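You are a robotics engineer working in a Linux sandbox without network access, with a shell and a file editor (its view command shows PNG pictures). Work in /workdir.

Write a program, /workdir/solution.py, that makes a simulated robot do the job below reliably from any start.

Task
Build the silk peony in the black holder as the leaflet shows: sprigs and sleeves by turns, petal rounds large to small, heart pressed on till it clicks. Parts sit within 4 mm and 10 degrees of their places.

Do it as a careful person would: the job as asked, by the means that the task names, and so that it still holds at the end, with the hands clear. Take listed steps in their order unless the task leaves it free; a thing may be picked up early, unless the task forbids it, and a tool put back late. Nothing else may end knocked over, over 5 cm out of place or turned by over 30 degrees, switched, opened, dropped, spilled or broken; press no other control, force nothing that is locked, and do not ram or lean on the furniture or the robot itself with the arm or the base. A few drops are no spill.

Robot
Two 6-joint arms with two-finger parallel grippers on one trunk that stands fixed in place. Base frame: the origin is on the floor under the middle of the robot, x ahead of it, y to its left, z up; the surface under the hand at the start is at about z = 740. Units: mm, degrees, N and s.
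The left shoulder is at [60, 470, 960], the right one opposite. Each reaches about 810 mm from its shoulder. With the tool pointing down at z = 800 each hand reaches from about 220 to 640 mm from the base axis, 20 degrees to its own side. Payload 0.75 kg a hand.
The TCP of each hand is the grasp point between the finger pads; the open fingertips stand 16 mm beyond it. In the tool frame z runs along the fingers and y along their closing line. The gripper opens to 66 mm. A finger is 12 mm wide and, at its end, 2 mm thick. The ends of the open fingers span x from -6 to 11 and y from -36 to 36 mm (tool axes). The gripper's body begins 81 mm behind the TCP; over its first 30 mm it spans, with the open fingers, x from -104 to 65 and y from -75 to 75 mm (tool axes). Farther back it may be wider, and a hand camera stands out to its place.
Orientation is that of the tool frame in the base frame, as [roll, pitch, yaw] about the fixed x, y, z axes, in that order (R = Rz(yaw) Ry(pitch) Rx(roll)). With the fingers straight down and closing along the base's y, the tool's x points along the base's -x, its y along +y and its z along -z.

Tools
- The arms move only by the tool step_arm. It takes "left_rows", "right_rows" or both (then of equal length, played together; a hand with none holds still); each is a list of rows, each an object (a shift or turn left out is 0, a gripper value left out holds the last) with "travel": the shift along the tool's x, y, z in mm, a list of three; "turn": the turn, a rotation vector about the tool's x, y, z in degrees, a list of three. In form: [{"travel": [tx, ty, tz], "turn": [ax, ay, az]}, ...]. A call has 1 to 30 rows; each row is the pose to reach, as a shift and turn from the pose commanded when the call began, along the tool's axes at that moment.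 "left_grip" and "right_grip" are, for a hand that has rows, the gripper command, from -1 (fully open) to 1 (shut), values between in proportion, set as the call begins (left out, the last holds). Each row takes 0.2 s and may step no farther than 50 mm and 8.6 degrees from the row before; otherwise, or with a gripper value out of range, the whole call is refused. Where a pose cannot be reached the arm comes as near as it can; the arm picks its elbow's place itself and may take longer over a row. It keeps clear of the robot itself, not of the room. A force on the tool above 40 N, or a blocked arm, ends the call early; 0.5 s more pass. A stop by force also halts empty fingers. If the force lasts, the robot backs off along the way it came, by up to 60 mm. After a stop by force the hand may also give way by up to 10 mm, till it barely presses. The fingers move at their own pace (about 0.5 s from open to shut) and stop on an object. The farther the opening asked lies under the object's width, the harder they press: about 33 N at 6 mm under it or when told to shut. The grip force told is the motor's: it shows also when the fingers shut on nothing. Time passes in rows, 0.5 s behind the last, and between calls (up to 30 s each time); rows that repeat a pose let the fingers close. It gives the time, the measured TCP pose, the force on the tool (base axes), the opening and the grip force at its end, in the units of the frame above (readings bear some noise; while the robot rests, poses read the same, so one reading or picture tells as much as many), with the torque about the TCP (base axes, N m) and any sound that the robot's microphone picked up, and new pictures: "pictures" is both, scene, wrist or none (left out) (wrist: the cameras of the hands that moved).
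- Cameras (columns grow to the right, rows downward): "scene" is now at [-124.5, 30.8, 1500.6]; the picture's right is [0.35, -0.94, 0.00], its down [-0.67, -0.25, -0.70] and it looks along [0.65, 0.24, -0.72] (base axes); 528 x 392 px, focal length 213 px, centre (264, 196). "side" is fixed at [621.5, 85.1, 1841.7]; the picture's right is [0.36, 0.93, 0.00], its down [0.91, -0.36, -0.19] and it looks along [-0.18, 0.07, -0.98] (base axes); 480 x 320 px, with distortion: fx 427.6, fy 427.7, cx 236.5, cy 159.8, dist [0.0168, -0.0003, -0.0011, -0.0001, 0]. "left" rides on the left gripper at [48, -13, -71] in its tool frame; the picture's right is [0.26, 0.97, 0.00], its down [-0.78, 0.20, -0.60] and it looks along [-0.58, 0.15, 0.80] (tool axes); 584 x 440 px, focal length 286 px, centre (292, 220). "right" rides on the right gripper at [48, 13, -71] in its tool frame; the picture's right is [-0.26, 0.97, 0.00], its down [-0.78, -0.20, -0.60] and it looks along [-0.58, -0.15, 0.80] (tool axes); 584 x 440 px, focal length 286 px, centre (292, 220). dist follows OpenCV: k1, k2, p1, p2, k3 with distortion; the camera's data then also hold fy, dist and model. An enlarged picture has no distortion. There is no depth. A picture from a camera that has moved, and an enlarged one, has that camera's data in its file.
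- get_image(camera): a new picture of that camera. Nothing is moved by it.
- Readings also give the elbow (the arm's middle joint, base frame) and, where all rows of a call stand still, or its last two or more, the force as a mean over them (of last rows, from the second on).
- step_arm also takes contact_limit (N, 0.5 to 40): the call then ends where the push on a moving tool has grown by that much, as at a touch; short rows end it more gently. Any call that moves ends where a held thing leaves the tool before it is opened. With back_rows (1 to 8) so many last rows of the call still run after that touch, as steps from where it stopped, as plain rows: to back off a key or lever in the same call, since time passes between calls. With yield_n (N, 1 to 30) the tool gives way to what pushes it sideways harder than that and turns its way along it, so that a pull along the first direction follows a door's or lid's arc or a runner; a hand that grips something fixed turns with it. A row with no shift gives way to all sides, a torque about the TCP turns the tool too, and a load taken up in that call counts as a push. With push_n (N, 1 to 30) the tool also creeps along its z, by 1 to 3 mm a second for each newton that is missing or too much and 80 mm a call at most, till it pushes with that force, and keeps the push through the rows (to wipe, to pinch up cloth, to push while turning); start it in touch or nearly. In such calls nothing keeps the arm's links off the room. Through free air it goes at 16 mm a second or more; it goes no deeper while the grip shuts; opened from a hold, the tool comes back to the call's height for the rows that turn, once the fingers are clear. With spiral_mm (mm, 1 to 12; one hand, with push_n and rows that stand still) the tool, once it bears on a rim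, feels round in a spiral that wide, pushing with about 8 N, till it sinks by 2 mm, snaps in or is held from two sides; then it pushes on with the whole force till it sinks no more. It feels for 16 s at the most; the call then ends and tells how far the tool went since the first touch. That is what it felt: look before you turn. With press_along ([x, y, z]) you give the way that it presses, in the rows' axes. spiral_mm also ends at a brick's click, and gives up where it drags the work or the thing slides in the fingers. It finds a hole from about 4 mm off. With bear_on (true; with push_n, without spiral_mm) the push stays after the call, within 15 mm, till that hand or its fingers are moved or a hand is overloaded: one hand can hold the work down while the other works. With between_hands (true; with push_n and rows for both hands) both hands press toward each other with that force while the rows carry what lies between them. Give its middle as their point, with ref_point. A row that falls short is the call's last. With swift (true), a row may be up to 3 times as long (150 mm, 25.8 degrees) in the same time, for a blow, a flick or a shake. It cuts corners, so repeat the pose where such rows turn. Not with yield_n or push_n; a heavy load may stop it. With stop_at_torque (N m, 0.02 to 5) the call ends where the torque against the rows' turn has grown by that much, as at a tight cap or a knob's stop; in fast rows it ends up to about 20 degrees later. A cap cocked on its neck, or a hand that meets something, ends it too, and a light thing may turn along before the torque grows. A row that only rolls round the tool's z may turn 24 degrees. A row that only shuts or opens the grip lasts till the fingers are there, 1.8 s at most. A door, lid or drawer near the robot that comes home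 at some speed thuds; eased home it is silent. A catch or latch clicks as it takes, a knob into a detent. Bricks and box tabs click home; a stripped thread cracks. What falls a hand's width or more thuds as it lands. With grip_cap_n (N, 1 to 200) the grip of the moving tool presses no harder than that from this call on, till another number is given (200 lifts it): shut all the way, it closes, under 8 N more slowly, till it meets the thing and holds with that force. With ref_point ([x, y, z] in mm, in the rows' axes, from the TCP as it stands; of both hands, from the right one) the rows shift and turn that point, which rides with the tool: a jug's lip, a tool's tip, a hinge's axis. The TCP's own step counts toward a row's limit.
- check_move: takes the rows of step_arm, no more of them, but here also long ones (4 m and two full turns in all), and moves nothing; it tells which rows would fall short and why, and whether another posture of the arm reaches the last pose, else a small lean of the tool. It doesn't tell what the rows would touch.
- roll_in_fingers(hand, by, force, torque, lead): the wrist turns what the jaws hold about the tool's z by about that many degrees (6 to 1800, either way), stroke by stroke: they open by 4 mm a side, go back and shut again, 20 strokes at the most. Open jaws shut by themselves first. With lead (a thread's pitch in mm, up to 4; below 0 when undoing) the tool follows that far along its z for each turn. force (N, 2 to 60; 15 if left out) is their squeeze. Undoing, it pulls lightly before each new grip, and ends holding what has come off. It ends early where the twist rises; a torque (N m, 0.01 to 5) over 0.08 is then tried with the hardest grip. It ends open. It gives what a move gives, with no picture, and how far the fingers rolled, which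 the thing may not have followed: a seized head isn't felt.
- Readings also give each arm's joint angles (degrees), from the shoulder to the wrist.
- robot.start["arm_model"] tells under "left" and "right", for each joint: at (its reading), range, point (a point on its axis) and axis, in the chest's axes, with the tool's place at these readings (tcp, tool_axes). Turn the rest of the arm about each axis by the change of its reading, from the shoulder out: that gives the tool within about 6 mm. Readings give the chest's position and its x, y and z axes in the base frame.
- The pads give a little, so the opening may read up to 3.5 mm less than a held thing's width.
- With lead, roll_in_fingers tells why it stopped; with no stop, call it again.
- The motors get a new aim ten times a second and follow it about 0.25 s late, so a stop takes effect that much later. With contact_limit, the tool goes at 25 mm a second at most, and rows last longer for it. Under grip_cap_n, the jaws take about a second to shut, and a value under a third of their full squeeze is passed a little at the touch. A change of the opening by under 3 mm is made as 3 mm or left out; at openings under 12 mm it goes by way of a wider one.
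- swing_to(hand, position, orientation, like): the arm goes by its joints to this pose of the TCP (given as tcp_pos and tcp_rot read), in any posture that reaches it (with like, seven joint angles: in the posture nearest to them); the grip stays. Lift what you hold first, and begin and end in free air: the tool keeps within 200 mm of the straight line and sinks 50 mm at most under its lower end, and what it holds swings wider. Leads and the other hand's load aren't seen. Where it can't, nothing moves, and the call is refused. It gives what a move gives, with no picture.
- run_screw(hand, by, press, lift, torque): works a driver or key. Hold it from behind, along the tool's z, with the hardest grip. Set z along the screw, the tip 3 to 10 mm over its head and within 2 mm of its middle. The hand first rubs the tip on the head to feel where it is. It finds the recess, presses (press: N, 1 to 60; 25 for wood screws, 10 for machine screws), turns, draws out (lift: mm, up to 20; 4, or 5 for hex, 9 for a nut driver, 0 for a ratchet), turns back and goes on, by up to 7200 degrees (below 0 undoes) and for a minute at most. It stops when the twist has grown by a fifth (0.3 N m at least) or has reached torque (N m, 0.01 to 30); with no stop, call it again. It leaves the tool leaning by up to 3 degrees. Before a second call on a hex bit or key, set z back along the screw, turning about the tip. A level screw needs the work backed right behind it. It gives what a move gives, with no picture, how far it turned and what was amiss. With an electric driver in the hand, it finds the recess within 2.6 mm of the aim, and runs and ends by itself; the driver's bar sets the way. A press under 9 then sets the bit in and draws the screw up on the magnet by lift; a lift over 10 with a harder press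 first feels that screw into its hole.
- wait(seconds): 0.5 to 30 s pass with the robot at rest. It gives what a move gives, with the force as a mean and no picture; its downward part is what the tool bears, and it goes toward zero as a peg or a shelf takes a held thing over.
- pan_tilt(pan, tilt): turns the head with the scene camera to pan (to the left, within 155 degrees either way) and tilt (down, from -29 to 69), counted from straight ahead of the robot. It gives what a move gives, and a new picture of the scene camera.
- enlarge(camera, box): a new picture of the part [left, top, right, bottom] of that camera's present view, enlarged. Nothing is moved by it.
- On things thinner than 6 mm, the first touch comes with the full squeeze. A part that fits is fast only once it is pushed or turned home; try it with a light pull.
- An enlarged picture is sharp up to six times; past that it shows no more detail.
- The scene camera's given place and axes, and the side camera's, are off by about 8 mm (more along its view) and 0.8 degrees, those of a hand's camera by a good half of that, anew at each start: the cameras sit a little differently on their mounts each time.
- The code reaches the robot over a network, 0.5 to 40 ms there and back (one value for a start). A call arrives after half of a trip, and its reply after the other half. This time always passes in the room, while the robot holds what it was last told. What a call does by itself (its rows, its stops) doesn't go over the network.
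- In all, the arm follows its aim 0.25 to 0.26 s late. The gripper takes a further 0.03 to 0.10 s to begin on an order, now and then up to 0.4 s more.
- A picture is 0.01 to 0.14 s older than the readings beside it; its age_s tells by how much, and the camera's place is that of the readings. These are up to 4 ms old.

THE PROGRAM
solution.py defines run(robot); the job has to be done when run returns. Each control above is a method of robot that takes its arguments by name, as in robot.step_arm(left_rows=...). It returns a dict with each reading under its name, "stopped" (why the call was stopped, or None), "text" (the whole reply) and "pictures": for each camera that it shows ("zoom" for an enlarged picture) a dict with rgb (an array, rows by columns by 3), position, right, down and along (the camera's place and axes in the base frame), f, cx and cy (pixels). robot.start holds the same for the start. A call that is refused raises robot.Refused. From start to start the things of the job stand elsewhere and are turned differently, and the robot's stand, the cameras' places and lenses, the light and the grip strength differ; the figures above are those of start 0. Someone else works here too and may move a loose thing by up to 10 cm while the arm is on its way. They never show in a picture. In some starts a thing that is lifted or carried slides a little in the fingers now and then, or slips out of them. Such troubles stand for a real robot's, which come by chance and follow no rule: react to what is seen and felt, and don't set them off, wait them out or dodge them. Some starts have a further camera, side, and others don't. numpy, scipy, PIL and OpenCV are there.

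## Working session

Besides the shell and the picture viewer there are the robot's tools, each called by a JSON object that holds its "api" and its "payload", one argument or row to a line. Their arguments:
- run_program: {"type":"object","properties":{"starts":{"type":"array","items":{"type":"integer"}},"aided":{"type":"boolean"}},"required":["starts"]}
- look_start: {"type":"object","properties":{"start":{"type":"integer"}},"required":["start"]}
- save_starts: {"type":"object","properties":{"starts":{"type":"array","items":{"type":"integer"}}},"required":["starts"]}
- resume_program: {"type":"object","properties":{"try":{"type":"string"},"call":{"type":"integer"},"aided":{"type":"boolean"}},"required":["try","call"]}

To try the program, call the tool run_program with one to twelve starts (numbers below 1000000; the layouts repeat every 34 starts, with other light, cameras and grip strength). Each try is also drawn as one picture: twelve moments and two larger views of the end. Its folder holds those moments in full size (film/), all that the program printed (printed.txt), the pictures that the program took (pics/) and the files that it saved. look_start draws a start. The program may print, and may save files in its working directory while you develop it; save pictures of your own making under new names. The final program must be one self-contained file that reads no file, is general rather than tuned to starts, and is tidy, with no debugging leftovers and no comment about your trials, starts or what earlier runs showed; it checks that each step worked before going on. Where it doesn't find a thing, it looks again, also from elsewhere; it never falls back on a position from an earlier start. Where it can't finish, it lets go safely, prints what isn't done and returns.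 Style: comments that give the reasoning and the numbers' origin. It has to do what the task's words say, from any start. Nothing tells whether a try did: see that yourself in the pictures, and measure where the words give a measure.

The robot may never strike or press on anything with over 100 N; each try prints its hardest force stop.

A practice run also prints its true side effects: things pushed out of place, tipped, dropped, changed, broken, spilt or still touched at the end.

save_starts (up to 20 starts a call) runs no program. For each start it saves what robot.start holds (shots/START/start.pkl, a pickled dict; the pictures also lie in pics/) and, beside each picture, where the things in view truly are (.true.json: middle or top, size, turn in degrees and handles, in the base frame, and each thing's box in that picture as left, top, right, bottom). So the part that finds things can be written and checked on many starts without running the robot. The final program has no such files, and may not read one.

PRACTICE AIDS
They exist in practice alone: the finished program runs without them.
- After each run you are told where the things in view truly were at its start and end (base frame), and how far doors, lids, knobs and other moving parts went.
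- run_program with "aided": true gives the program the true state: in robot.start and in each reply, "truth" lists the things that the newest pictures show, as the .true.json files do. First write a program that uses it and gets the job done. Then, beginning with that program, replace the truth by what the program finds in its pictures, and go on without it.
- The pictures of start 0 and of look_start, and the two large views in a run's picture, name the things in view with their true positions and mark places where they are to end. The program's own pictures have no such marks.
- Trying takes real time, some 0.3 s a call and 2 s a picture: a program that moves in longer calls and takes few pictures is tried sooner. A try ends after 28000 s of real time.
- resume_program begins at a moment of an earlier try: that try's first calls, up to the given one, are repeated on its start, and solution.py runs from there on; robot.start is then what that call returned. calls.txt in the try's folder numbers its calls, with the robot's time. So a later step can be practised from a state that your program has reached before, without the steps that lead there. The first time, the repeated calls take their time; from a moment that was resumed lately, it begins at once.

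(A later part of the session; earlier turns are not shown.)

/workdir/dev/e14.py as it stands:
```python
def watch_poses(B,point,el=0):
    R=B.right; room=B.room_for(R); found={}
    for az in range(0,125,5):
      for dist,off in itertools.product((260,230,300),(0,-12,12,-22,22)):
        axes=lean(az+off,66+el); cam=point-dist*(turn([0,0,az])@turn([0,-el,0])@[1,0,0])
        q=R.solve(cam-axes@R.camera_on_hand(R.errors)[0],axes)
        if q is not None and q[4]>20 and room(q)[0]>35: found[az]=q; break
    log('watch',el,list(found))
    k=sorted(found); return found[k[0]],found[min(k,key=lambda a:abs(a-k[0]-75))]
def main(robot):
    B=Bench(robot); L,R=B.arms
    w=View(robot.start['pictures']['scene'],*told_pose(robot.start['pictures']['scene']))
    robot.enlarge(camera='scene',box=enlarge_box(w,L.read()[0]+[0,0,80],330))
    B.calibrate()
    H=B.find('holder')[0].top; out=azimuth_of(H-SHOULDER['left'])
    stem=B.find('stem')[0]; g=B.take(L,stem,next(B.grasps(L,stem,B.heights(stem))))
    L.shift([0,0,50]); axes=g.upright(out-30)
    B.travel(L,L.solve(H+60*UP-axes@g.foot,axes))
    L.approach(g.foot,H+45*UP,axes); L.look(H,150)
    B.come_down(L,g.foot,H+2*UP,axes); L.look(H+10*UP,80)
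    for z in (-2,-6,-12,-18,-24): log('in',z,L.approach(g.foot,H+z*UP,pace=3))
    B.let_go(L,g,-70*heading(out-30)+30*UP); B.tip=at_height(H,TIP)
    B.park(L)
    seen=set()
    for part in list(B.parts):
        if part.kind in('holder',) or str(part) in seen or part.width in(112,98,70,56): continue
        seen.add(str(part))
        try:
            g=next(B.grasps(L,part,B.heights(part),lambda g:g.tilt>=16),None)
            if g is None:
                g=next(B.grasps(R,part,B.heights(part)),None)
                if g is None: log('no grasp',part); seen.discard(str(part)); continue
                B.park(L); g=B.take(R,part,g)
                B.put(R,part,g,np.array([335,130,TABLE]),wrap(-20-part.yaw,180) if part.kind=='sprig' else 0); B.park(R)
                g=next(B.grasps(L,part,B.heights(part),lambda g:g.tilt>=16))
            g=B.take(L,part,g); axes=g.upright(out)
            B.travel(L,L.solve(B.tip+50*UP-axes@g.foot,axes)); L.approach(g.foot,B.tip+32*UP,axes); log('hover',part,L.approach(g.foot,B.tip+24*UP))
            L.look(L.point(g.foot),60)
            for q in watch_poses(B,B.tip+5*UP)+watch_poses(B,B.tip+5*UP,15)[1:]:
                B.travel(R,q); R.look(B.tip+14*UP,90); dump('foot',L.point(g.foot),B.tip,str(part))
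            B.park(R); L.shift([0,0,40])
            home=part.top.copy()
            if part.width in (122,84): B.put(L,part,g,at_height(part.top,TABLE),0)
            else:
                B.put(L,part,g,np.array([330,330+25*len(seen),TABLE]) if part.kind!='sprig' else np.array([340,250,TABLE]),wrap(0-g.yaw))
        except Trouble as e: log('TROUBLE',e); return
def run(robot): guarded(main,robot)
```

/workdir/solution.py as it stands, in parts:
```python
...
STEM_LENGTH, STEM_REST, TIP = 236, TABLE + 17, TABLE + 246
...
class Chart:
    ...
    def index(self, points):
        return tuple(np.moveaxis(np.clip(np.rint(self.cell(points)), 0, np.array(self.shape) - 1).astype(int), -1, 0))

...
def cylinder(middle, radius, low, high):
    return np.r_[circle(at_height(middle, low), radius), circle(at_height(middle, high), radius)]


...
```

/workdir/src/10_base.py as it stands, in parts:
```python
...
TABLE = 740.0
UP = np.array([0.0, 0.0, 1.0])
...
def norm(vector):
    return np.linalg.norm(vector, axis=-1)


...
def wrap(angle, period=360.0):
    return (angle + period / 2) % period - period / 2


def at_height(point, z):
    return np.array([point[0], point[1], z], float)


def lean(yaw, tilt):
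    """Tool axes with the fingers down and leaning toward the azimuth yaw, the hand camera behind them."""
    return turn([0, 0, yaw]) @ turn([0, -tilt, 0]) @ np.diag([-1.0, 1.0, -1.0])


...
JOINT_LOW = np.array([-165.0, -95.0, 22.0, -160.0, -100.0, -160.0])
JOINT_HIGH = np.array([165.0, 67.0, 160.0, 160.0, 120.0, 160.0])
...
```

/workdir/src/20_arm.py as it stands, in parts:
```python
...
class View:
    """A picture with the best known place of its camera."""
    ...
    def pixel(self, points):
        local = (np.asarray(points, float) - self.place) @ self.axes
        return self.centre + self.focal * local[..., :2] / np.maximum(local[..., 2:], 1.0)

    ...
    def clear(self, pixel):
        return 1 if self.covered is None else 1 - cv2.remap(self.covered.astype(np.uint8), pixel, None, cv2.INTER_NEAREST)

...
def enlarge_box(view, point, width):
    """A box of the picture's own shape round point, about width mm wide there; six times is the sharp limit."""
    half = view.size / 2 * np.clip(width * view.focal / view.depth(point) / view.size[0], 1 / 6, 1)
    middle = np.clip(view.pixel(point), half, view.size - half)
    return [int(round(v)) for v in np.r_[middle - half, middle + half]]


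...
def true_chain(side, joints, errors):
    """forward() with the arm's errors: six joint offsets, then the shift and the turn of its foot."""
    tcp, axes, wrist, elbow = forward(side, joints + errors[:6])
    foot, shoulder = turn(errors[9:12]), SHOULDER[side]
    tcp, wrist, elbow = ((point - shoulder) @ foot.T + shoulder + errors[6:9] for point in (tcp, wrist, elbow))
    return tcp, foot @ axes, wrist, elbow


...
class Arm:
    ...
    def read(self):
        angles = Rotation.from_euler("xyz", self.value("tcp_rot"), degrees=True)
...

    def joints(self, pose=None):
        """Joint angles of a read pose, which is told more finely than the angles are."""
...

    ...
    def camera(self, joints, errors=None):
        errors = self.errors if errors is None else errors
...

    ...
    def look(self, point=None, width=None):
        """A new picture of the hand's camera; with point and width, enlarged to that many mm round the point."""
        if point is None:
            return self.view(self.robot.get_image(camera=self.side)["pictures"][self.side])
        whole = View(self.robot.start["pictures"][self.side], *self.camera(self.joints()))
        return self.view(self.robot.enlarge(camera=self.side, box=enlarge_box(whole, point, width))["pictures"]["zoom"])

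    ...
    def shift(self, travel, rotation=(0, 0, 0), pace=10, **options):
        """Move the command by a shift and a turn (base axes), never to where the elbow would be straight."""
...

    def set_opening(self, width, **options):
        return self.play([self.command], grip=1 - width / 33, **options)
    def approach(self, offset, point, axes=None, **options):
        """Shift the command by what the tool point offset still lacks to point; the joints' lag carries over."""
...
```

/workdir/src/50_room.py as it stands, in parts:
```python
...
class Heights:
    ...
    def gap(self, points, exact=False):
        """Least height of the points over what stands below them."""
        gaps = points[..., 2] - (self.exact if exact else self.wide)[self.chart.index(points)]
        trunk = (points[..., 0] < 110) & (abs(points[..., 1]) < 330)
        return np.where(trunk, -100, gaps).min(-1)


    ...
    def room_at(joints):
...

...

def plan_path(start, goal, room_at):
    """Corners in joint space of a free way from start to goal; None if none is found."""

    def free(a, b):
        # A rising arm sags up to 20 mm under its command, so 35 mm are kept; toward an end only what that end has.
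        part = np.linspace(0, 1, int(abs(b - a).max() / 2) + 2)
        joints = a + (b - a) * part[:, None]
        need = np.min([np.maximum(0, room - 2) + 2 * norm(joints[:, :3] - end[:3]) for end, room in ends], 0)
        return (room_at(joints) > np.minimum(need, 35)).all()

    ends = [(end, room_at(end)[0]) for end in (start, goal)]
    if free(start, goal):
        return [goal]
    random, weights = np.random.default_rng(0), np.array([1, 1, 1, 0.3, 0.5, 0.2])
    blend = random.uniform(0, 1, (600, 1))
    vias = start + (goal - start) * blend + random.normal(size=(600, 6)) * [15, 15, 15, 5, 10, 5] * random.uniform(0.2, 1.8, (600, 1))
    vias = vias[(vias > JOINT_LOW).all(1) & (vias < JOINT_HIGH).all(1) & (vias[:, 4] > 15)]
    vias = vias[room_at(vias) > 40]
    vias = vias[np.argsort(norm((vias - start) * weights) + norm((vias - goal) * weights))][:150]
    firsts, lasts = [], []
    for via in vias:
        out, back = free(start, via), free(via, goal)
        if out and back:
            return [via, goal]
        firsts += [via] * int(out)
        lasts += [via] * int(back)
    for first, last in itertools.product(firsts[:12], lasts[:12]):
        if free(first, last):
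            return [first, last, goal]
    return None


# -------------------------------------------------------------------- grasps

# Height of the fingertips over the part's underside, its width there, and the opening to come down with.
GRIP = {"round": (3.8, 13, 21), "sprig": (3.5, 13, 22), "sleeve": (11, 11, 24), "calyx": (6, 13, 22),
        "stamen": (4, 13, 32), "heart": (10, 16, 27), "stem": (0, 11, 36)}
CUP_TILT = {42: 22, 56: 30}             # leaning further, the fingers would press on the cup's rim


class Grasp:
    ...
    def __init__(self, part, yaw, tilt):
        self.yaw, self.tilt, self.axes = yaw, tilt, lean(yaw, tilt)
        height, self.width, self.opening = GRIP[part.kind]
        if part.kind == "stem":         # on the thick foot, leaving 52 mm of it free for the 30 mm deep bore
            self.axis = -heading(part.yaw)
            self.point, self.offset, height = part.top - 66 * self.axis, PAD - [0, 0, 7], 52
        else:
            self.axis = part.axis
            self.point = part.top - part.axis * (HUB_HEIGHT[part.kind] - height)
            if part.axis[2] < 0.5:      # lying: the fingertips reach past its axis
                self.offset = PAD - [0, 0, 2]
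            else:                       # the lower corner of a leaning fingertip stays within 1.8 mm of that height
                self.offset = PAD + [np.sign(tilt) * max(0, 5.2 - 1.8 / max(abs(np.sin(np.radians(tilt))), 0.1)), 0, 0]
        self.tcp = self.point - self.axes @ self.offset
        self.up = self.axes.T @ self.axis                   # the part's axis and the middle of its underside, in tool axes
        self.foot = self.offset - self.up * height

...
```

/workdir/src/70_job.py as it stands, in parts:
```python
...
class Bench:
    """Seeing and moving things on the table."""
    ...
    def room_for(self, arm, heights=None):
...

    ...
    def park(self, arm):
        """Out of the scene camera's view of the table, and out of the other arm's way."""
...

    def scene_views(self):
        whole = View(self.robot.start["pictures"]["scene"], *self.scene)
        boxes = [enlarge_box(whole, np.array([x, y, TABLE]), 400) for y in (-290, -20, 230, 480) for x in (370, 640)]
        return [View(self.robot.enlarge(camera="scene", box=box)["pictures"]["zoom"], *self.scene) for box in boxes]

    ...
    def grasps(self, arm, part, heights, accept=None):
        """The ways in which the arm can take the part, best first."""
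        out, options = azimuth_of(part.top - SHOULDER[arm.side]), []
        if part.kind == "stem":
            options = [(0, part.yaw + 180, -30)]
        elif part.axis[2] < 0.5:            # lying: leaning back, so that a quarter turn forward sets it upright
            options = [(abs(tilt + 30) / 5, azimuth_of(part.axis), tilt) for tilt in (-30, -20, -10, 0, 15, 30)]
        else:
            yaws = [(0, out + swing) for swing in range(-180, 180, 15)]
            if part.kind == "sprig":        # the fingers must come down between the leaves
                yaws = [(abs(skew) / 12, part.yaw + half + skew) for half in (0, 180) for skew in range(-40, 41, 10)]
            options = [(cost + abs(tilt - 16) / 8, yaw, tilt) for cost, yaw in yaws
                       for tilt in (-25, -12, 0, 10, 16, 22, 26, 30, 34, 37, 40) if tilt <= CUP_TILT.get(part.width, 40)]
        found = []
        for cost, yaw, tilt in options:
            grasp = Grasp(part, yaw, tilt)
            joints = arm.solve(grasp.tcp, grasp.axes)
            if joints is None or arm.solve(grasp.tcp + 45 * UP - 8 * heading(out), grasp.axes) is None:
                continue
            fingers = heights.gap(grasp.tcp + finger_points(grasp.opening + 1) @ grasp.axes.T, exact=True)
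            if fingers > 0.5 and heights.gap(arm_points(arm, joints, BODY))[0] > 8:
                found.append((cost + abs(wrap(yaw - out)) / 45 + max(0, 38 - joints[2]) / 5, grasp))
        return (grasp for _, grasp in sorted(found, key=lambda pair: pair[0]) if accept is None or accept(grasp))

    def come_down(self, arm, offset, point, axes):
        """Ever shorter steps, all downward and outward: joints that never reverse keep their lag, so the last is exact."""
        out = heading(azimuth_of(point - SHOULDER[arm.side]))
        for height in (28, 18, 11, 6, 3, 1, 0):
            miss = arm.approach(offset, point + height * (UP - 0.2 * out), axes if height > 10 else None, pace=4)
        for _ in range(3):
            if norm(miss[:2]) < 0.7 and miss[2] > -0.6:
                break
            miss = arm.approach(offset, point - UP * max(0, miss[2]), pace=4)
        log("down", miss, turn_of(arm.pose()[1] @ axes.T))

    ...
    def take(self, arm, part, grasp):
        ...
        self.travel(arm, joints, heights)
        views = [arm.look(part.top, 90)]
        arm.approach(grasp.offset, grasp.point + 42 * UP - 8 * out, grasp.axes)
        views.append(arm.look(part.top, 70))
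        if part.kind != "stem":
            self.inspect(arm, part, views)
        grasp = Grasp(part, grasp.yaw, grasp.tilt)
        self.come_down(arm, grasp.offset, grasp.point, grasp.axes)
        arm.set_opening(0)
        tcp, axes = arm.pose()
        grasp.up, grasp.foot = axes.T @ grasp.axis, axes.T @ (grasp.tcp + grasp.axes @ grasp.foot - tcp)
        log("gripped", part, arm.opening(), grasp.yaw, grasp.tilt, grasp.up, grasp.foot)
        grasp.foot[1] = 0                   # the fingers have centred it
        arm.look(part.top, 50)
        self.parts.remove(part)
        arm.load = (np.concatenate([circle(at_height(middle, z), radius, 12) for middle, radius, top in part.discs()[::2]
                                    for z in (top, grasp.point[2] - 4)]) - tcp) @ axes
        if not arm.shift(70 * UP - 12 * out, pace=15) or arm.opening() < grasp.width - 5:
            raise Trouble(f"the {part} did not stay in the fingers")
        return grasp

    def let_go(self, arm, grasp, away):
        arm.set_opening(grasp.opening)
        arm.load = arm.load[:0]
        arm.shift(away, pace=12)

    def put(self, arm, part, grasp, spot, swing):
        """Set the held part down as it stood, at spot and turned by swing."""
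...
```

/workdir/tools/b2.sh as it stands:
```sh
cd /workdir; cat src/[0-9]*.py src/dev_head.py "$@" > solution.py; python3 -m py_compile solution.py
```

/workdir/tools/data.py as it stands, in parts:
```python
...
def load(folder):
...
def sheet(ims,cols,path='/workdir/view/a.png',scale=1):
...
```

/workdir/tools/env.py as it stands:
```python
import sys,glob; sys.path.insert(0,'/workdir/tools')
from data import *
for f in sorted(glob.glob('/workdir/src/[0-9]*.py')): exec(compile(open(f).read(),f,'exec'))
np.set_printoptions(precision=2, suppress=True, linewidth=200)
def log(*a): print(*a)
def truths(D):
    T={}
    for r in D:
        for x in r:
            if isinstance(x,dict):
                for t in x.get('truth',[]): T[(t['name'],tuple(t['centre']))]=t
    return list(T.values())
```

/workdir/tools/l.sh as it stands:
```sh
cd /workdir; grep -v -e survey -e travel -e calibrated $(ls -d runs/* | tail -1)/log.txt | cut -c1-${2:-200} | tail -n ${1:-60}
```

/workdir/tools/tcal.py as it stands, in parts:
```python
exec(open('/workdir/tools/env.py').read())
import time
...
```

```bash
sh /workdir/tools/l.sh 70 | tail -n +10
```

```text
113 168s inspect 122 mm petal round [699.06 466.33 747.25] [-0.44  0.7   0.25] 0.09287603680766954
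121 175s down [ 0.01 -0.32 -0.33] [-0.04 -0.16 -0.23]
122 176s gripped 122 mm petal round 12.3 -0.391071492116903 16 [-0.29 -0.   -0.96] [ 6.82 -0.04 18.93]
127 183s hover 122 mm petal round [ 1.58 -0.11  1.21]
128 183s watch 0 [30, 35, 40, 45, 50, 55, 60, 65, 70, 75, 80, 85, 90, 95, 100, 105]
128 183s watch 15 [25, 30, 35, 40, 45, 50, 55, 60, 65, 70, 75, 80, 85, 90, 95, 100, 105, 110]
148 216s down [-0.45  1.04  0.01] [-0.01 -0.95 -0.51]
155 224s inspect 84 mm petal round [608.58 270.3  748.78] [-1.68  0.67  1.78] 0.1402205253448016
163 232s down [-0.09  0.63  0.21] [-0.06 -0.38 -0.2 ]
164 233s gripped 84 mm petal round 12.1 -20.00869694496258 16 [-0.28 -0.   -0.96] [ 4.43  0.53 17.98]
169 239s hover 84 mm petal round [1.4  1.55 0.98]
170 239s watch 0 [30, 35, 40, 45, 50, 55, 60, 65, 70, 75, 80, 85, 90, 95, 100, 105]
170 239s watch 15 [25, 30, 35, 40, 45, 50, 55, 60, 65, 70, 75, 80, 85, 90, 95, 100, 105, 110]
172 245s TROUBLE the right arm has no free way
```

```bash
cd /workdir; tail -12 runs/027_start1/log.txt | grep travel; cat > tools/pics.py <<'E'
# usage: pics.py run cols scale camera from to [rot]
exec(open('/workdir/tools/env.py').read())
run,cols,sc,cam=sys.argv[1],int(sys.argv[2]),float(sys.argv[3]),sys.argv[4]
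sel=set()
for a in sys.argv[5].split(','):
    a=[int(v) for v in a.split('-')]; sel|=set(range(a[0],a[-1]+1))
gain=float(sys.argv[6]) if len(sys.argv)>6 else 1
ims=[]
for r in load(run):
    if r[0] in('enlarge','get_image') and r[1] in sel and cam in('any',r[2]['camera']):
        p=list(r[3]['pictures'].values())[0]; I=p['rgb']
        if p['down'][2]>0.3 and abs(p['along'][2])<.7: I=I[::-1,::-1]
        I=np.clip(I*gain,0,255).astype(np.uint8); cv2.putText(I,str(r[1]),(4,28),0,1,(255,255,0),2); ims.append(I)
sheet(ims,cols,scale=sc); print(len(ims))
E
python3 tools/pics.py 027_start1 4 .66 any 1,110-172 1.4
```

```text
151 220s travel left [13.39 36.4  75.72  4.97 49.86 -3.78] 1
166 235s travel left [35.99 29.72 49.47  2.55 82.34  3.19] 2
170 239s travel right [ 64.77  22.72  91.28 -83.17  20.88  94.58] 1
172 245s travel right [ 24.53  52.26  39.05  66.65  59.31 -79.36] None
13
```

View /workdir/view/a.png

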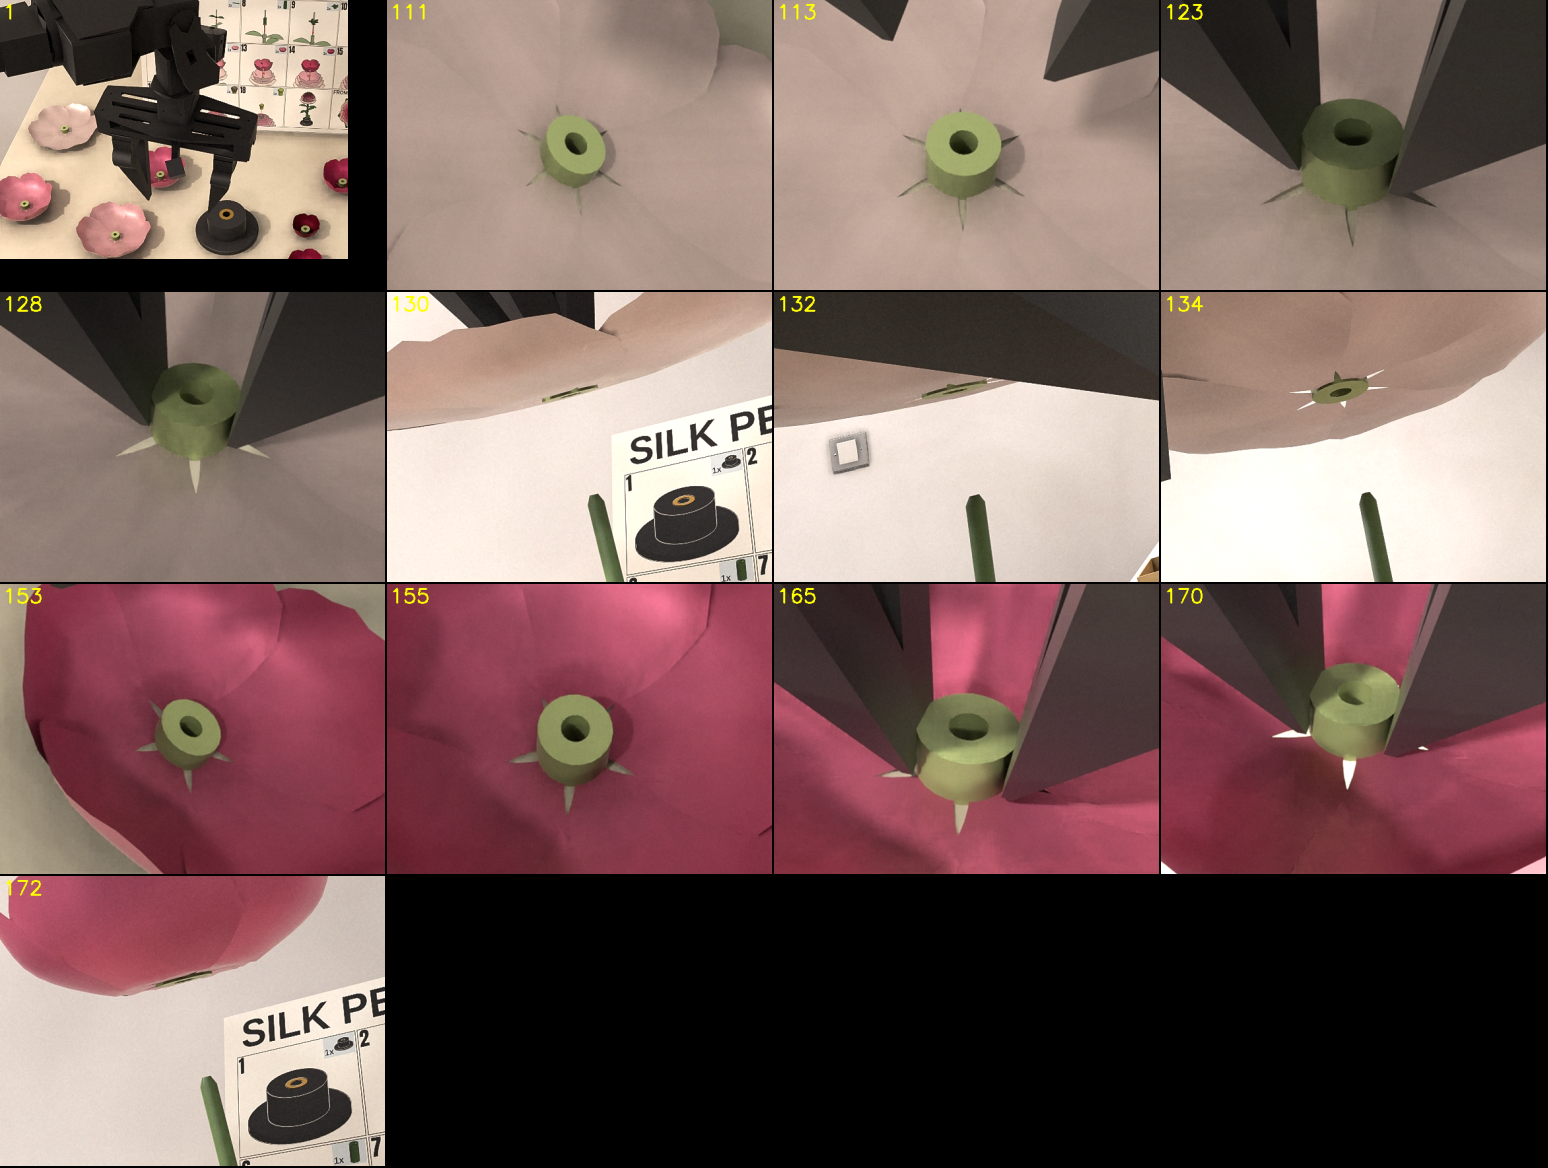

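```bash
cd /workdir; cat > tools/replay.py <<'E'
# exec this after setting RUN and MAIN (dev file); gives B, D and ERR
exec(open('/workdir/tools/env.py').read())
import traceback
class End(BaseException): pass
class Replay:
    Refused=RuntimeError
    def __init__(s,D,stop): s.start=D[0][1]; s.D=[r for r in D[1:] if len(r)==4 and isinstance(r[3],dict) and 'pictures' in r[3]]; s.i=0; s.stop=stop
    def __getattr__(s,name):
        def call(**k):
            if s.i>=min(len(s.D),s.stop): raise End('end')
            r=s.D[s.i]
            if r[0]!=name: raise End(f'diverged at {r[1]}: {name} for {r[0]}')
            s.i+=1; return dict(r[3],text=r[3].get('text',''))
        return call
def dump(*a): pass
QUIET=[True]
def log(*a):
    if not QUIET[0]: print(*a)
_init=Bench.__init__
def init(self,robot): _init(self,robot); globals()['B']=self
Bench.__init__=init
def replay(run,main,stop=10**9):
    D=load(run); globals()['D']=D
    try: main(Replay(D,stop))
    except (End,Trouble) as e: print('replay ended:',e); globals()['ERR']=e
    QUIET[0]=False
E
cat > /tmp/a.py <<'E'
exec(open('/workdir/tools/replay.py').read()); exec(open('/workdir/dev/e14.py').read())
replay('027_start1',main)
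R=B.right; a=R.joints(); b=np.array([24.53,52.26,39.05,66.65,59.31,-79.36]); room=B.room_for(R)
J=np.linspace(a,b,12); print(room(J)); print(true_chain('right',J,R.errors)[0])
E
python3 /tmp/a.py
```

```text
[-100.     51.53   31.51   20.86   34.86   51.45   64.64  154.25  155.58  164.74  189.92  226.4 ]
[[ 377.39   58.95 1011.03]
 [ 419.93   40.2  1001.62]
 [ 455.1    20.19  988.02]
 [ 482.78    1.62  972.06]
 [ 503.74  -13.34  955.97]
 [ 519.48  -23.38  942.17]
 [ 531.91  -28.28  933.03]
 [ 543.04  -28.89  930.6 ]
 [ 554.57  -27.12  936.41]
 [ 567.7   -25.63  951.28]
 [ 582.84  -27.53  975.16]
 [ 599.64  -35.93 1007.14]]
```

```bash
cd /workdir; python3 - <<'E'
s=open('src/50_room.py').read()
s=s.replace('''        trunk = (points[..., 0] < 110) & (abs(points[..., 1]) < 330)
        return np.where(trunk, -100, gaps).min(-1)
''','''        trunk = np.maximum(points[..., 0] - 80, abs(points[..., 1]) - 300)
        return np.minimum(gaps, trunk).min(-1)
''').replace("Least height of the points over what stands below them.","Least height of the points over what stands below them, or distance from the robot's trunk.")
a=s.index("        # A rising arm sags"); b=s.index("    if free(start, goal):")
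s=s[:a]+'''        # A rising arm sags up to 20 mm under its command, so 35 mm are kept; near an end, where it is slow, less.
        joints = np.linspace(a, b, int(abs(b - a).max() / 2) + 2)
        from_end = np.minimum(norm(joints[:, :3] - start[:3]), norm(joints[:, :3] - goal[:3]))
        return ((room_at(joints) > np.minimum(5 + 2 * from_end, 35)) | (from_end < 2.5)).all()

'''+s[b:]
open('src/50_room.py','w').write(s)
s=open('dev/e14.py').read()
s=s.replace('''      for dist,off in itertools.product((260,230,300),(0,-12,12,-22,22)):
        axes=lean(az+off,66+el);''','''      for dist,off,tilt in itertools.product((230,260,300),(0,-12,12,-22,22),(66,78)):
        axes=lean(az+off,tilt+el);''')
s=s.replace('''        if q is not None and q[4]>20 and room(q)[0]>35: found''','''        if q is None or q[4]<20: continue
        v=View(B.robot.start['pictures']['right'],*R.camera(q)); v.covered=R.covered
        if v.clear(v.pixel(cylinder(point,25,TIP-10,TIP+50))[None].astype(np.float32)).all() and room(q)[0]>35: found''')
s=s.replace("part.width in(112,98,70,56)","part.width in(122,112,98,84,70,56)").replace("log('watch',el,list(found))","").replace("    robot.enlarge(camera='scene',box=enlarge_box(w,L.read()[0]+[0,0,80],330))\n","")
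s=s.replace("B.tip+32*UP,axes); log('hover',part,L.approach(g.foot,B.tip+24*UP))","B.tip+38*UP,axes); log('hover',part,L.approach(g.foot,B.tip+30*UP))").replace("R.look(B.tip+14*UP,90)","R.look(B.tip+20*UP,80)")
open('dev/e14.py','w').write(s)
E
sh tools/b2.sh dev/e14.py
```

```text
(no output)
```

{"api": "run_program", "payload": {
  "starts": [1]
}}

```text
start 1: the program ran to its end; ended at 159 s after 108 calls; force stops 0; side effects: none; picture: runs/028_start1/film.png
truly, at the start (base frame, mm): stem holder middle [510.0, 136.0, 760.0], turned -111.0 degrees; flower stem middle [344.0, 223.0, 757.0], turned 177.0 degrees; leaf sprig middle [451.0, -192.0, 746.0], turned -89.0 degrees; stem sleeve middle [413.0, 84.0, 751.0], turned -35.0 degrees; leaf sprig middle [516.0, -160.0, 746.0], turned 98.0 degrees; stem sleeve middle [451.0, -75.0, 751.0], turned 2.0 degrees; leaf sprig middle [621.0, -186.0, 746.0], turned -88.0 degrees; stem sleeve middle [395.0, -293.0, 751.0], turned -55.0 degrees; calyx middle [470.0, -295.0, 746.0], turned -174.0 degrees; petal round middle [704.0, 463.0, 747.0], turned -134.0 degrees; petal round middle [473.0, 309.0, 751.0], turned -87.0 degrees; petal round middle [516.0, 472.0, 754.0], turned -66.0 degrees; petal round middle [614.0, 268.0, 754.0], turned -10.0 degrees; petal round middle [641.0, -38.0, 753.0], turned 52.0 degrees; petal round middle [445.0, 6.0, 752.0], turned -20.0 degrees; petal round middle [527.0, 14.0, 750.0], turned 42.0 degrees
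truly, at the end (base frame, mm): stem holder middle [510.0, 136.0, 760.0], turned -111.0 degrees; flower stem middle [510.0, 136.0, 868.0], turned -75.0 degrees; leaf sprig middle [451.0, -192.0, 746.0], turned -89.0 degrees; stem sleeve middle [413.0, 84.0, 751.0], turned -35.0 degrees; leaf sprig middle [516.0, -160.0, 746.0], turned 98.0 degrees; stem sleeve middle [451.0, -75.0, 751.0], turned 2.0 degrees; leaf sprig middle [621.0, -186.0, 746.0], turned -88.0 degrees; stem sleeve middle [395.0, -293.0, 751.0], turned -55.0 degrees; calyx middle [470.0, -295.0, 746.0], turned -174.0 degrees; petal round middle [704.0, 463.0, 747.0], turned -134.0 degrees; petal round middle [473.0, 309.0, 751.0], turned -87.0 degrees; petal round middle [516.0, 472.0, 754.0], turned -66.0 degrees; petal round middle [614.0, 268.0, 754.0], turned -10.0 degrees; petal round middle [641.0, -38.0, 753.0], turned 52.0 degrees; petal round middle [445.0, 6.0, 752.0], turned -20.0 degrees; petal round middle [527.0, 14.0, 750.0], turned 42.0 degrees
```

```bash
sh /workdir/tools/l.sh 70 | tail -n +10
```

```text
108 159s TROUBLE the left arm has no free way
```

```bash
cd /workdir; tail -3 runs/028_start1/log.txt | cut -c1-200; cat > /tmp/a.py <<'E'
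exec(open('/workdir/tools/replay.py').read()); exec(open('/workdir/dev/e14.py').read())
_p=plan_path
def plan_path(a,b,room):
    r=_p(a,b,room)
    if r is None:
        J=np.linspace(a,b,12); print(room(J)); print(true_chain('left',J,B.left.errors)[0][[0,-1]],b)
    return r
replay('028_start1',main)
E
python3 /tmp/a.py
```

```text
106 154s travel left [-14.87 -30.18 114.95   3.92  83.34  -0.89] 1
108 159s travel left [48.79 51.44 47.79  0.78 62.89  8.78] None
108 159s TROUBLE the left arm has no free way
[115.19 125.7  128.57 121.22 110.12 123.09 123.66 146.81  17.5  -72.22 -17.71  79.37]
[[ 287.56  521.18 1073.38]
 [ 470.36   -2.8   859.53]] [48.79 51.44 47.79  0.78 62.89  8.78]
```

```bash
cd /workdir; python3 - <<'E'
s=open('src/50_room.py').read()
a=s.index("def plan_path("); b=s.index("# -------------------------------------------------------------------- grasps")
s=s[:a]+'''def plan_path(start, goal, room_at):
    """Corners in joint space of a free way from start to goal, by random trees from both ends; None if none is found."""

    def advance(a, b):
        # A rising arm sags up to 20 mm under its command, so 35 mm are kept; near an end, where it is slow, less.
        joints = np.linspace(a, b, int(abs(b - a).max() / 2) + 2)
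        from_end = np.minimum(norm(joints[:, :3] - start[:3]), norm(joints[:, :3] - goal[:3]))
        free = (room_at(joints) > np.minimum(5 + 2 * from_end, 35)) | (from_end < 2.5)
        return b if free.all() else joints[max(0, free.argmin() - 2)]

    def grow(tree, target):
        way = min(tree, key=lambda way: norm((way[-1] - target) * weights))
        tree.append(way + [advance(way[-1], target)])
        return tree[-1]

    def shorten(way):
        corners = [way[0]]
        while len(way) > 1:
            way = way[next((k for k in range(len(way) - 1, 1, -1) if advance(way[0], way[k]) is way[k]), 1):]
            corners.append(way[0])
        return corners

    random, weights = np.random.default_rng(0), np.array([1, 1, 1, 0.3, 0.5, 0.2])
    if advance(start, goal) is goal:
        return [goal]
    trees, ways = ([[start]], [[goal]]), []
    for count in range(600):
        target = start + (goal - start) * random.uniform() + random.normal(size=6) * [15, 20, 20, 5, 10, 5]
        first = grow(trees[count % 2], np.clip(target, np.r_[JOINT_LOW[:4], 15, JOINT_LOW[5]], JOINT_HIGH))
        second = grow(trees[1 - count % 2], first[-1])
        if second[-1] is first[-1]:
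            ways.append(shorten(second + first[-2::-1] if count % 2 else first + second[-2::-1]))
            if len(ways) == 8:
                break
    return min(ways, key=lambda way: norm(np.diff(way, axis=0) * weights).sum())[1:] if ways else None


'''+s[b:]
open('src/50_room.py','w').write(s)
E
cat > /tmp/a.py <<'E'
exec(open('/workdir/tools/replay.py').read()); exec(open('/workdir/dev/e14.py').read())
_p=plan_path
import time
def plan_path(a,b,room):
    t=time.time(); r=_p(a,b,room)
    if r is None or len(r)>1: print(time.time()-t,r and true_chain('left',np.array(r),B.left.errors)[0])
    return r
replay('028_start1',main)
E
python3 /tmp/a.py; sh tools/b2.sh dev/e14.py
```

```text
0.04523897171020508 [[ 554.85  276.64 1361.35]
 [ 470.36   -2.8   859.53]]
replay ended: end
```

{"api": "run_program", "payload": {
  "starts": [1]
}}

```text
start 1: the program ran to its end; ended at 183 s after 129 calls; force stops 0; side effects: none; picture: runs/029_start1/film.png
truly, at the start (base frame, mm): stem holder middle [510.0, 136.0, 760.0], turned -111.0 degrees; flower stem middle [344.0, 223.0, 757.0], turned 177.0 degrees; leaf sprig middle [451.0, -192.0, 746.0], turned -89.0 degrees; stem sleeve middle [413.0, 84.0, 751.0], turned -35.0 degrees; leaf sprig middle [516.0, -160.0, 746.0], turned 98.0 degrees; stem sleeve middle [451.0, -75.0, 751.0], turned 2.0 degrees; leaf sprig middle [621.0, -186.0, 746.0], turned -88.0 degrees; stem sleeve middle [395.0, -293.0, 751.0], turned -55.0 degrees; calyx middle [470.0, -295.0, 746.0], turned -174.0 degrees; petal round middle [704.0, 463.0, 747.0], turned -134.0 degrees; petal round middle [473.0, 309.0, 751.0], turned -87.0 degrees; petal round middle [516.0, 472.0, 754.0], turned -66.0 degrees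; petal round middle [614.0, 268.0, 754.0], turned -10.0 degrees; petal round middle [641.0, -38.0, 753.0], turned 52.0 degrees; petal round middle [445.0, 6.0, 752.0], turned -20.0 degrees; petal round middle [527.0, 14.0, 750.0], turned 42.0 degrees
truly, at the end (base frame, mm): stem holder middle [510.0, 136.0, 760.0], turned -111.0 degrees; flower stem middle [510.0, 136.0, 868.0], turned -77.0 degrees; leaf sprig middle [451.0, -192.0, 746.0], turned -89.0 degrees; stem sleeve middle [413.0, 84.0, 751.0], turned -35.0 degrees; leaf sprig middle [516.0, -160.0, 746.0], turned 98.0 degrees; stem sleeve middle [451.0, -75.0, 751.0], turned 2.0 degrees; leaf sprig middle [621.0, -186.0, 746.0], turned -88.0 degrees; stem sleeve middle [395.0, -293.0, 751.0], turned -55.0 degrees; calyx middle [470.0, -295.0, 746.0], turned -174.0 degrees; petal round middle [704.0, 463.0, 747.0], turned -134.0 degrees; petal round middle [473.0, 309.0, 751.0], turned -87.0 degrees; petal round middle [516.0, 472.0, 754.0], turned -66.0 degrees; petal round middle [614.0, 268.0, 754.0], turned -10.0 degrees; petal round middle [641.0, -38.0, 753.0], turned 52.0 degrees; petal round middle [445.0, 6.0, 752.0], turned -20.0 degrees; petal round middle [507.0, 30.0, 750.0], turned 37.0 degrees
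```

```bash
sh /workdir/tools/l.sh 70 | tail -n +10
```

```text
116 170s inspect 42 mm petal round [523.09  15.27 746.84] [-0.87  0.52 -0.16] 0.1912948945053871
126 180s down [-2.27  2.19 -6.54] [-3.27 -3.57  0.23]
127 181s gripped 42 mm petal round 0.0 -44.457119048695716 16 [-0.35  0.   -0.94] [ 7.6   1.17 21.95]
129 183s TROUBLE the 42 mm petal round did not stay in the fingers
```

```bash
cd /workdir; python3 tools/pics.py 029_start1 4 .6 any 113-129 1.4; python3 - <<'E'
exec(open('/workdir/tools/env.py').read())
for r in load('029_start1'):
    if r[0]=='step_arm' and r[1]>112: print(r[1],r[3]['left_tcp_pos'],r[3]['left_tcp_rot'],r[3]['left_wrist_force'],r[3]['left_gripper_width'])
E
ls runs/029_start1/film | tail -5
```

```text
3
113 [474.5, -4.3, 863.0] [-176.5, 17.9, 141.0] [-11.6, 13.6, 0.1] 20.6
115 [517.3, 16.0, 803.4] [-176.2, 17.1, 140.7] [-16.2, 15.4, 1.5] 20.6
117 [522.3, 18.2, 788.3] [-176.4, 17.7, 140.5] [4.7, -6.1, 2.0] 20.6
118 [523.9, 19.0, 781.7] [-176.6, 17.7, 141.0] [-15.1, 15.0, 2.7] 20.6
119 [527.4, 16.1, 774.4] [-176.6, 18.1, 141.2] [-9.3, 7.8, 2.8] 20.6
120 [526.8, 15.0, 769.6] [-176.6, 18.5, 141.3] [8.7, -7.4, 6.2] 20.4
121 [527.4, 14.3, 769.3] [-176.6, 18.9, 141.4] [10.4, -8.6, 9.4] 20.0
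122 [528.5, 13.0, 768.7] [-176.6, 19.4, 141.4] [12.9, -10.8, 8.2] 19.6
123 [528.7, 13.0, 768.7] [-176.5, 20.2, 141.5] [12.4, -10.7, 13.5] 19.5
124 [528.6, 13.5, 768.9] [-176.5, 21.2, 141.6] [13.4, -12.0, 14.8] 19.5
125 [528.3, 13.9, 768.8] [-176.4, 21.9, 141.6] [13.0, -10.9, 17.1] 19.5
126 [528.1, 14.3, 768.9] [-176.4, 22.6, 141.7] [14.7, -11.5, 20.9] 19.5
127 [526.0, 14.6, 766.1] [-176.5, 22.2, 141.6] [-2.5, 4.7, 19.5] 0.0
129 [501.7, 36.0, 775.8] [-177.0, 16.3, 141.3] [14.4, -13.9, -5.8] 0.0
07_112s.png
08_126s.png
09_143s.png
10_170s.png
11_183s.png
```

View /workdir/view/a.png

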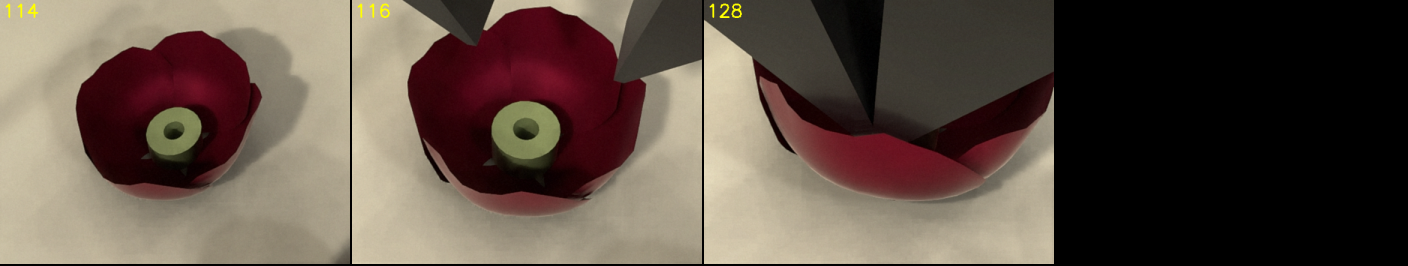

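```bash
cd /workdir; grep -n "pick(" dev/e1[0-2].py | cut -c1-200; for r in 019 020 021; do grep -E "^(pick|at|shut)" runs/${r}_start1/log.txt | cut -c1-220; done
```

```text
dev/e12.py:19:    off=pick(L,np.array([413,84,740.]),22,15,26,low=10)
dev/e12.py:22:    off=pick(L,np.array([473,309,740.]),7,20,22)
dev/e12.py:25:    off=pick(L,np.array([445,6,740.]),7,20,20)
dev/e12.py:28:    off=pick(L,np.array([527,14,740.]),7,20,20)
pick [-0.4 -0.2 -0.4] [-0.4 -0.  -0.1] [-0.3 -0.6 -0.2] [-0.2 -0.8  0.8] [-0.7 -0.2 -0.6] [-0.2 -0.1 -0.7] [-0.2 -0.2  0.4]
at t 48.5 true [411.69  85.05 767.26]   F [-8.2  7.9  4.1] w 26.6 0.1 cmd-read [ -1.85  -2.7  -13.73]
shut t 50.5 true [413.51  83.86 767.26]   F [-4.5  4.4  4. ] w 9.7 18.0 cmd-read [ -3.85  -1.6  -13.83]
pick [-0.6  0.5 -0.1] [-0.1 -0.1  1.3] [ 1.5 -0.8 -0.7] [ 0.6 -0.6  0.3] [ 0.4 -1.   0.8] [ 0.2 -0.9  0.9] [ 0.8 -1.1  0.8] [ 1.6 -1.6  0.6] [ 1.9 -1.7  0.5] [ 2.  -1.6  0.3]
at t 93.1 true [471.91 308.73 758.18]   F [ 7.9 -5.2  6.1] w 21.6 0.0 cmd-read [-10.23   5.8  -18.39]
shut t 94.8 true [471.65 310.94 758.55]   F [ 3.4 -2.4  4.9] w 12.2 10.5 cmd-read [-10.03   3.4  -18.79]
pick [-4.4  3.1 -4.2] [-0.1 -1.7  1.1] [-0.1  0.   0.7] [-0.  -0.8 -0.6] [ 0.2 -1.3  2.6] [ 1.6 -1.4  1.8] [ 2.2 -1.7  1.9] [ 2.6 -2.1  1.6] [ 1.5 -0.5  1.5] [ 1.4 -0.3  1.5]
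at t 135.6 true [444.17   8.54 759.36]   F [ 10.6 -11.3   8.6] w 19.7 0.0 cmd-read [-10.44   7.37 -16.83]
shut t 137.1 true [443.5    9.52 758.78]   F [ 6.4 -6.   8.6] w 12.2 9.8 cmd-read [ -9.74   6.37 -16.23]
pick [-0.2  0.7 -0.9] [-0.3  0.7  0.4] [0.1 0.6 1.4] [ 3.3 -2.5  1.9] [ 3.2 -2.5  4.9] [ 2.8 -2.1  6.8] [ 2.5 -2.1  7.8] [ 3.  -2.7  7.9] [ 3.7 -2.7  7.7] [ 3.7 -2.7  7.8]
at t 180.7 true [527.35  14.64 765.61]   F [ 12.9 -10.   26.3] w 17.9 0.2 cmd-read [-23.42  13.74 -51.89]
shut t 182.2 true [524.72  16.12 760.04]   F [ 0.9  0.3 20.2] w 12.9 9.3 cmd-read [-20.82  12.24 -46.29]grep: runs/019_start1/log.txt: No such file or directory
grep: runs/021_start1/log.txt: No such file or directory
```

```bash
cd /workdir; python3 - <<'E'
s=open('src/50_room.py').read()
s=s.replace('''CUP_TILT = {42: 22, 56: 30}             # leaning further, the fingers would press on the cup's rim
''','''OUTSIDE = {42: (11, 40, 54), 56: (14, 54, 66)}      # the two smallest cups leave no room for fingers round their hubs
''').replace("height, self.width, self.opening = GRIP[part.kind]","height, self.width, self.opening = OUTSIDE.get(part.width, GRIP[part.kind])\n        self.force = 10 if part.width in OUTSIDE else 200")
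open('src/50_room.py','w').write(s)
s=open('src/70_job.py').read()
s=s.replace(" if tilt <= CUP_TILT.get(part.width, 40)]","]")
s=s.replace('''pace=4)
        for _ in range(3):
            if norm(miss[:2]) < 0.7 and miss[2] > -0.6:
''','''pace=4)
            if height < 10 and miss[2] < -3:        # resting on something
                break
        for _ in range(2):
            if norm(miss[:2]) < 0.7 and miss[2] > -0.6 or miss[2] < -2:
''')
s=s.replace("        arm.set_opening(0)\n","        arm.set_opening(0, grip_cap_n=grasp.force)\n")
s=s.replace("if not arm.shift(70 * UP - 12 * out, pace=15) or","if not arm.leave(75 * UP - 12 * out) or").replace("arm.shift(away, pace=12)","arm.leave(away)")
open('src/70_job.py','w').write(s)
s=open('src/20_arm.py').read()
s=s.replace('''    def set_opening(''','''    def leave(self, travel):
        """Move by travel from where the tool is, whatever lead the command has built up."""
        return self.shift(travel + (self.read()[0] - self.command[0]) * UP, pace=14)

    def set_opening(''')
open('src/20_arm.py','w').write(s)
s=open('dev/e14.py').read()
s=s.replace("part.width in(122,112,98,84,70,56)","part.width in(122,112,98,84,70)").replace("        except Trouble as e: log('TROUBLE',e); return","        except Trouble as e: log('TROUBLE',e); L.set_opening(30); R.set_opening(66); L.load=R.load=L.load[:0]")
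s=s.replace("np.array([330,330+25*len(seen),TABLE]) if part.kind!='sprig' else np.array([340,250,TABLE])","np.array([410+0*len(seen),330+50*len(seen),TABLE]) if part.kind!='sprig' else np.array([390,240,TABLE])")
s=s.replace("            if part.width in (122,84): B.put(L,part,g,at_height(part.top,TABLE),0)\n            else:\n                B.put(L,part,g,np.array([410+0*len(seen),330+50*len(seen),TABLE]) if part.kind!='sprig' else np.array([390,240,TABLE]),wrap(0-g.yaw))",
"            B.put(L,part,g,np.array([385,SPOTS.pop(0),TABLE]),wrap(90-part.yaw,180) if part.kind=='sprig' else wrap(-20-g.yaw))")
s="SPOTS=[560,490,385,300,260,220,190,160]\n"+s
s=s.replace("B.park(R); L.shift([0,0,40])","B.park(R); R.set_opening(66); L.shift([0,0,40])").replace("else 0); B.park(R)","else 0); B.park(R); R.set_opening(66)")
open('dev/e14.py','w').write(s)
E
sh tools/b2.sh dev/e14.py
```

```text
(no output)
```

{"api": "run_program", "payload": {
  "starts": [1]
}}

```text
start 1: the program ran to its end; ended at 305 s after 206 calls; force stops 0; side effects: peony round5 on the floor; peony sprig0 is still touched; picture: runs/030_start1/film.png
truly, at the start (base frame, mm): stem holder middle [510.0, 136.0, 760.0], turned -111.0 degrees; flower stem middle [344.0, 223.0, 757.0], turned 177.0 degrees; leaf sprig middle [451.0, -192.0, 746.0], turned -89.0 degrees; stem sleeve middle [413.0, 84.0, 751.0], turned -35.0 degrees; leaf sprig middle [516.0, -160.0, 746.0], turned 98.0 degrees; stem sleeve middle [451.0, -75.0, 751.0], turned 2.0 degrees; leaf sprig middle [621.0, -186.0, 746.0], turned -88.0 degrees; stem sleeve middle [395.0, -293.0, 751.0], turned -55.0 degrees; calyx middle [470.0, -295.0, 746.0], turned -174.0 degrees; petal round middle [704.0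, 463.0, 747.0], turned -134.0 degrees; petal round middle [473.0, 309.0, 751.0], turned -87.0 degrees; petal round middle [516.0, 472.0, 754.0], turned -66.0 degrees; petal round middle [614.0, 268.0, 754.0], turned -10.0 degrees; petal round middle [641.0, -38.0, 753.0], turned 52.0 degrees; petal round middle [445.0, 6.0, 752.0], turned -20.0 degrees; petal round middle [527.0, 14.0, 750.0], turned 42.0 degrees
truly, at the end (base frame, mm): stem holder middle [510.0, 136.0, 760.0], turned -111.0 degrees; flower stem middle [510.0, 136.0, 868.0], turned -75.0 degrees; leaf sprig middle [438.0, -202.0, 809.0], turned -89.0 degrees; stem sleeve middle [413.0, 84.0, 751.0], turned -35.0 degrees; leaf sprig middle [516.0, -160.0, 746.0], turned 98.0 degrees; stem sleeve middle [451.0, -75.0, 751.0], turned 2.0 degrees; leaf sprig middle [621.0, -186.0, 746.0], turned -88.0 degrees; stem sleeve middle [395.0, -293.0, 751.0], turned -55.0 degrees; calyx middle [470.0, -295.0, 746.0], turned -174.0 degrees; petal round middle [704.0, 463.0, 747.0], turned -134.0 degrees; petal round middle [473.0, 309.0, 751.0], turned -87.0 degrees; petal round middle [516.0, 472.0, 754.0], turned -66.0 degrees; petal round middle [614.0, 268.0, 754.0], turned -10.0 degrees; petal round middle [641.0, -38.0, 753.0], turned 52.0 degrees; petal round middle [356.0, 671.0, 12.0], turned 93.0 degrees; petal round middle [395.0, 488.0, 750.0], turned 59.0 degrees
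```

```bash
sh /workdir/tools/l.sh 90 130 | tail -n +10
```

```text
111 165s inspect 56 mm petal round [441.82   7.14 746.1 ] [ 0.22  0.25 -0.9 ] 0.05563725999241895
118 172s down [-0.61  2.59 -2.11] [-0.2  -0.32  0.18]
119 174s gripped 56 mm petal round 53.6 -50.51234476744081 16 [-0.28  0.01 -0.96] [10.12  0.78 28.99]
124 181s hover 56 mm petal round [-1.47  1.45  6.41]
145 217s down [-0.33  0.27  0.19] [-0.17 -0.99 -0.2 ]
146 218s HEARD ['heard: thud']
152 229s inspect 42 mm petal round [523.94  14.95 745.9 ] [ 0.15 -0.01 -1.11] 0.22603565471497394
159 236s down [-0.31  0.22  1.49] [-0.14 -0.19  0.49]
160 238s gripped 42 mm petal round 40.1 -44.45437505353169 16 [-0.27  0.   -0.96] [ 4.01 -0.06 22.44]
165 245s hover 42 mm petal round [0.21 0.24 0.64]
186 280s down [-1.9  -0.03  0.66] [-0.41 -0.58 -0.21]
194 293s inspect sprig [ 447.75 -190.94  749.22] [0.27 0.01 0.3 ] 0.3883087192248169
203 302s down [-0.29  0.27  0.89] [ 0.1  -0.05 -0.03]
204 303s gripped sprig 13.8 92.0 16 [-0.28 -0.   -0.96] [ 4.54  0.41 17.83]
206 304s 89, in main
    B.put(R,part,g,np.array([335,130,TABLE]),wrap(-20-part.yaw,180) if part.kind=='sprig' else 0); B.park(R); R.set_opening(66)
    ~~~~~^^^^^^^^^^^^^^^^^^^^^^^^^^^^^^^^^^^^^^^^^^^^^^^^^^^^^^^^^^^^^^^^^^^^^^^^^^^^^^^^^^^^^^^^
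  File "solution.py", line 1019, in put
    ~~~~~~~~~~~^^^^^^^^^^^^^^^^^^^^^^^^^^^^^^^^^^^^^^^^^^^^^^^^^^^^^^^^^^^^^^^^^^^^^^^^
    corners = plan_path(arm.joints(), joints, self.room_for(arm, heights))
  File "solution.py", line 771, in plan_path
    if advance(start, goal) is goal:
       ~~~~~~~^^^^^^^^^^^^^
  File "solution.py", line 753, in advance
    joints = np.linspace(a, b, int(abs(b - a).max() / 2) + 2)
                                       ~~^~~
TypeError: unsupported operand type(s) for -: 'NoneType' and 'float'
```

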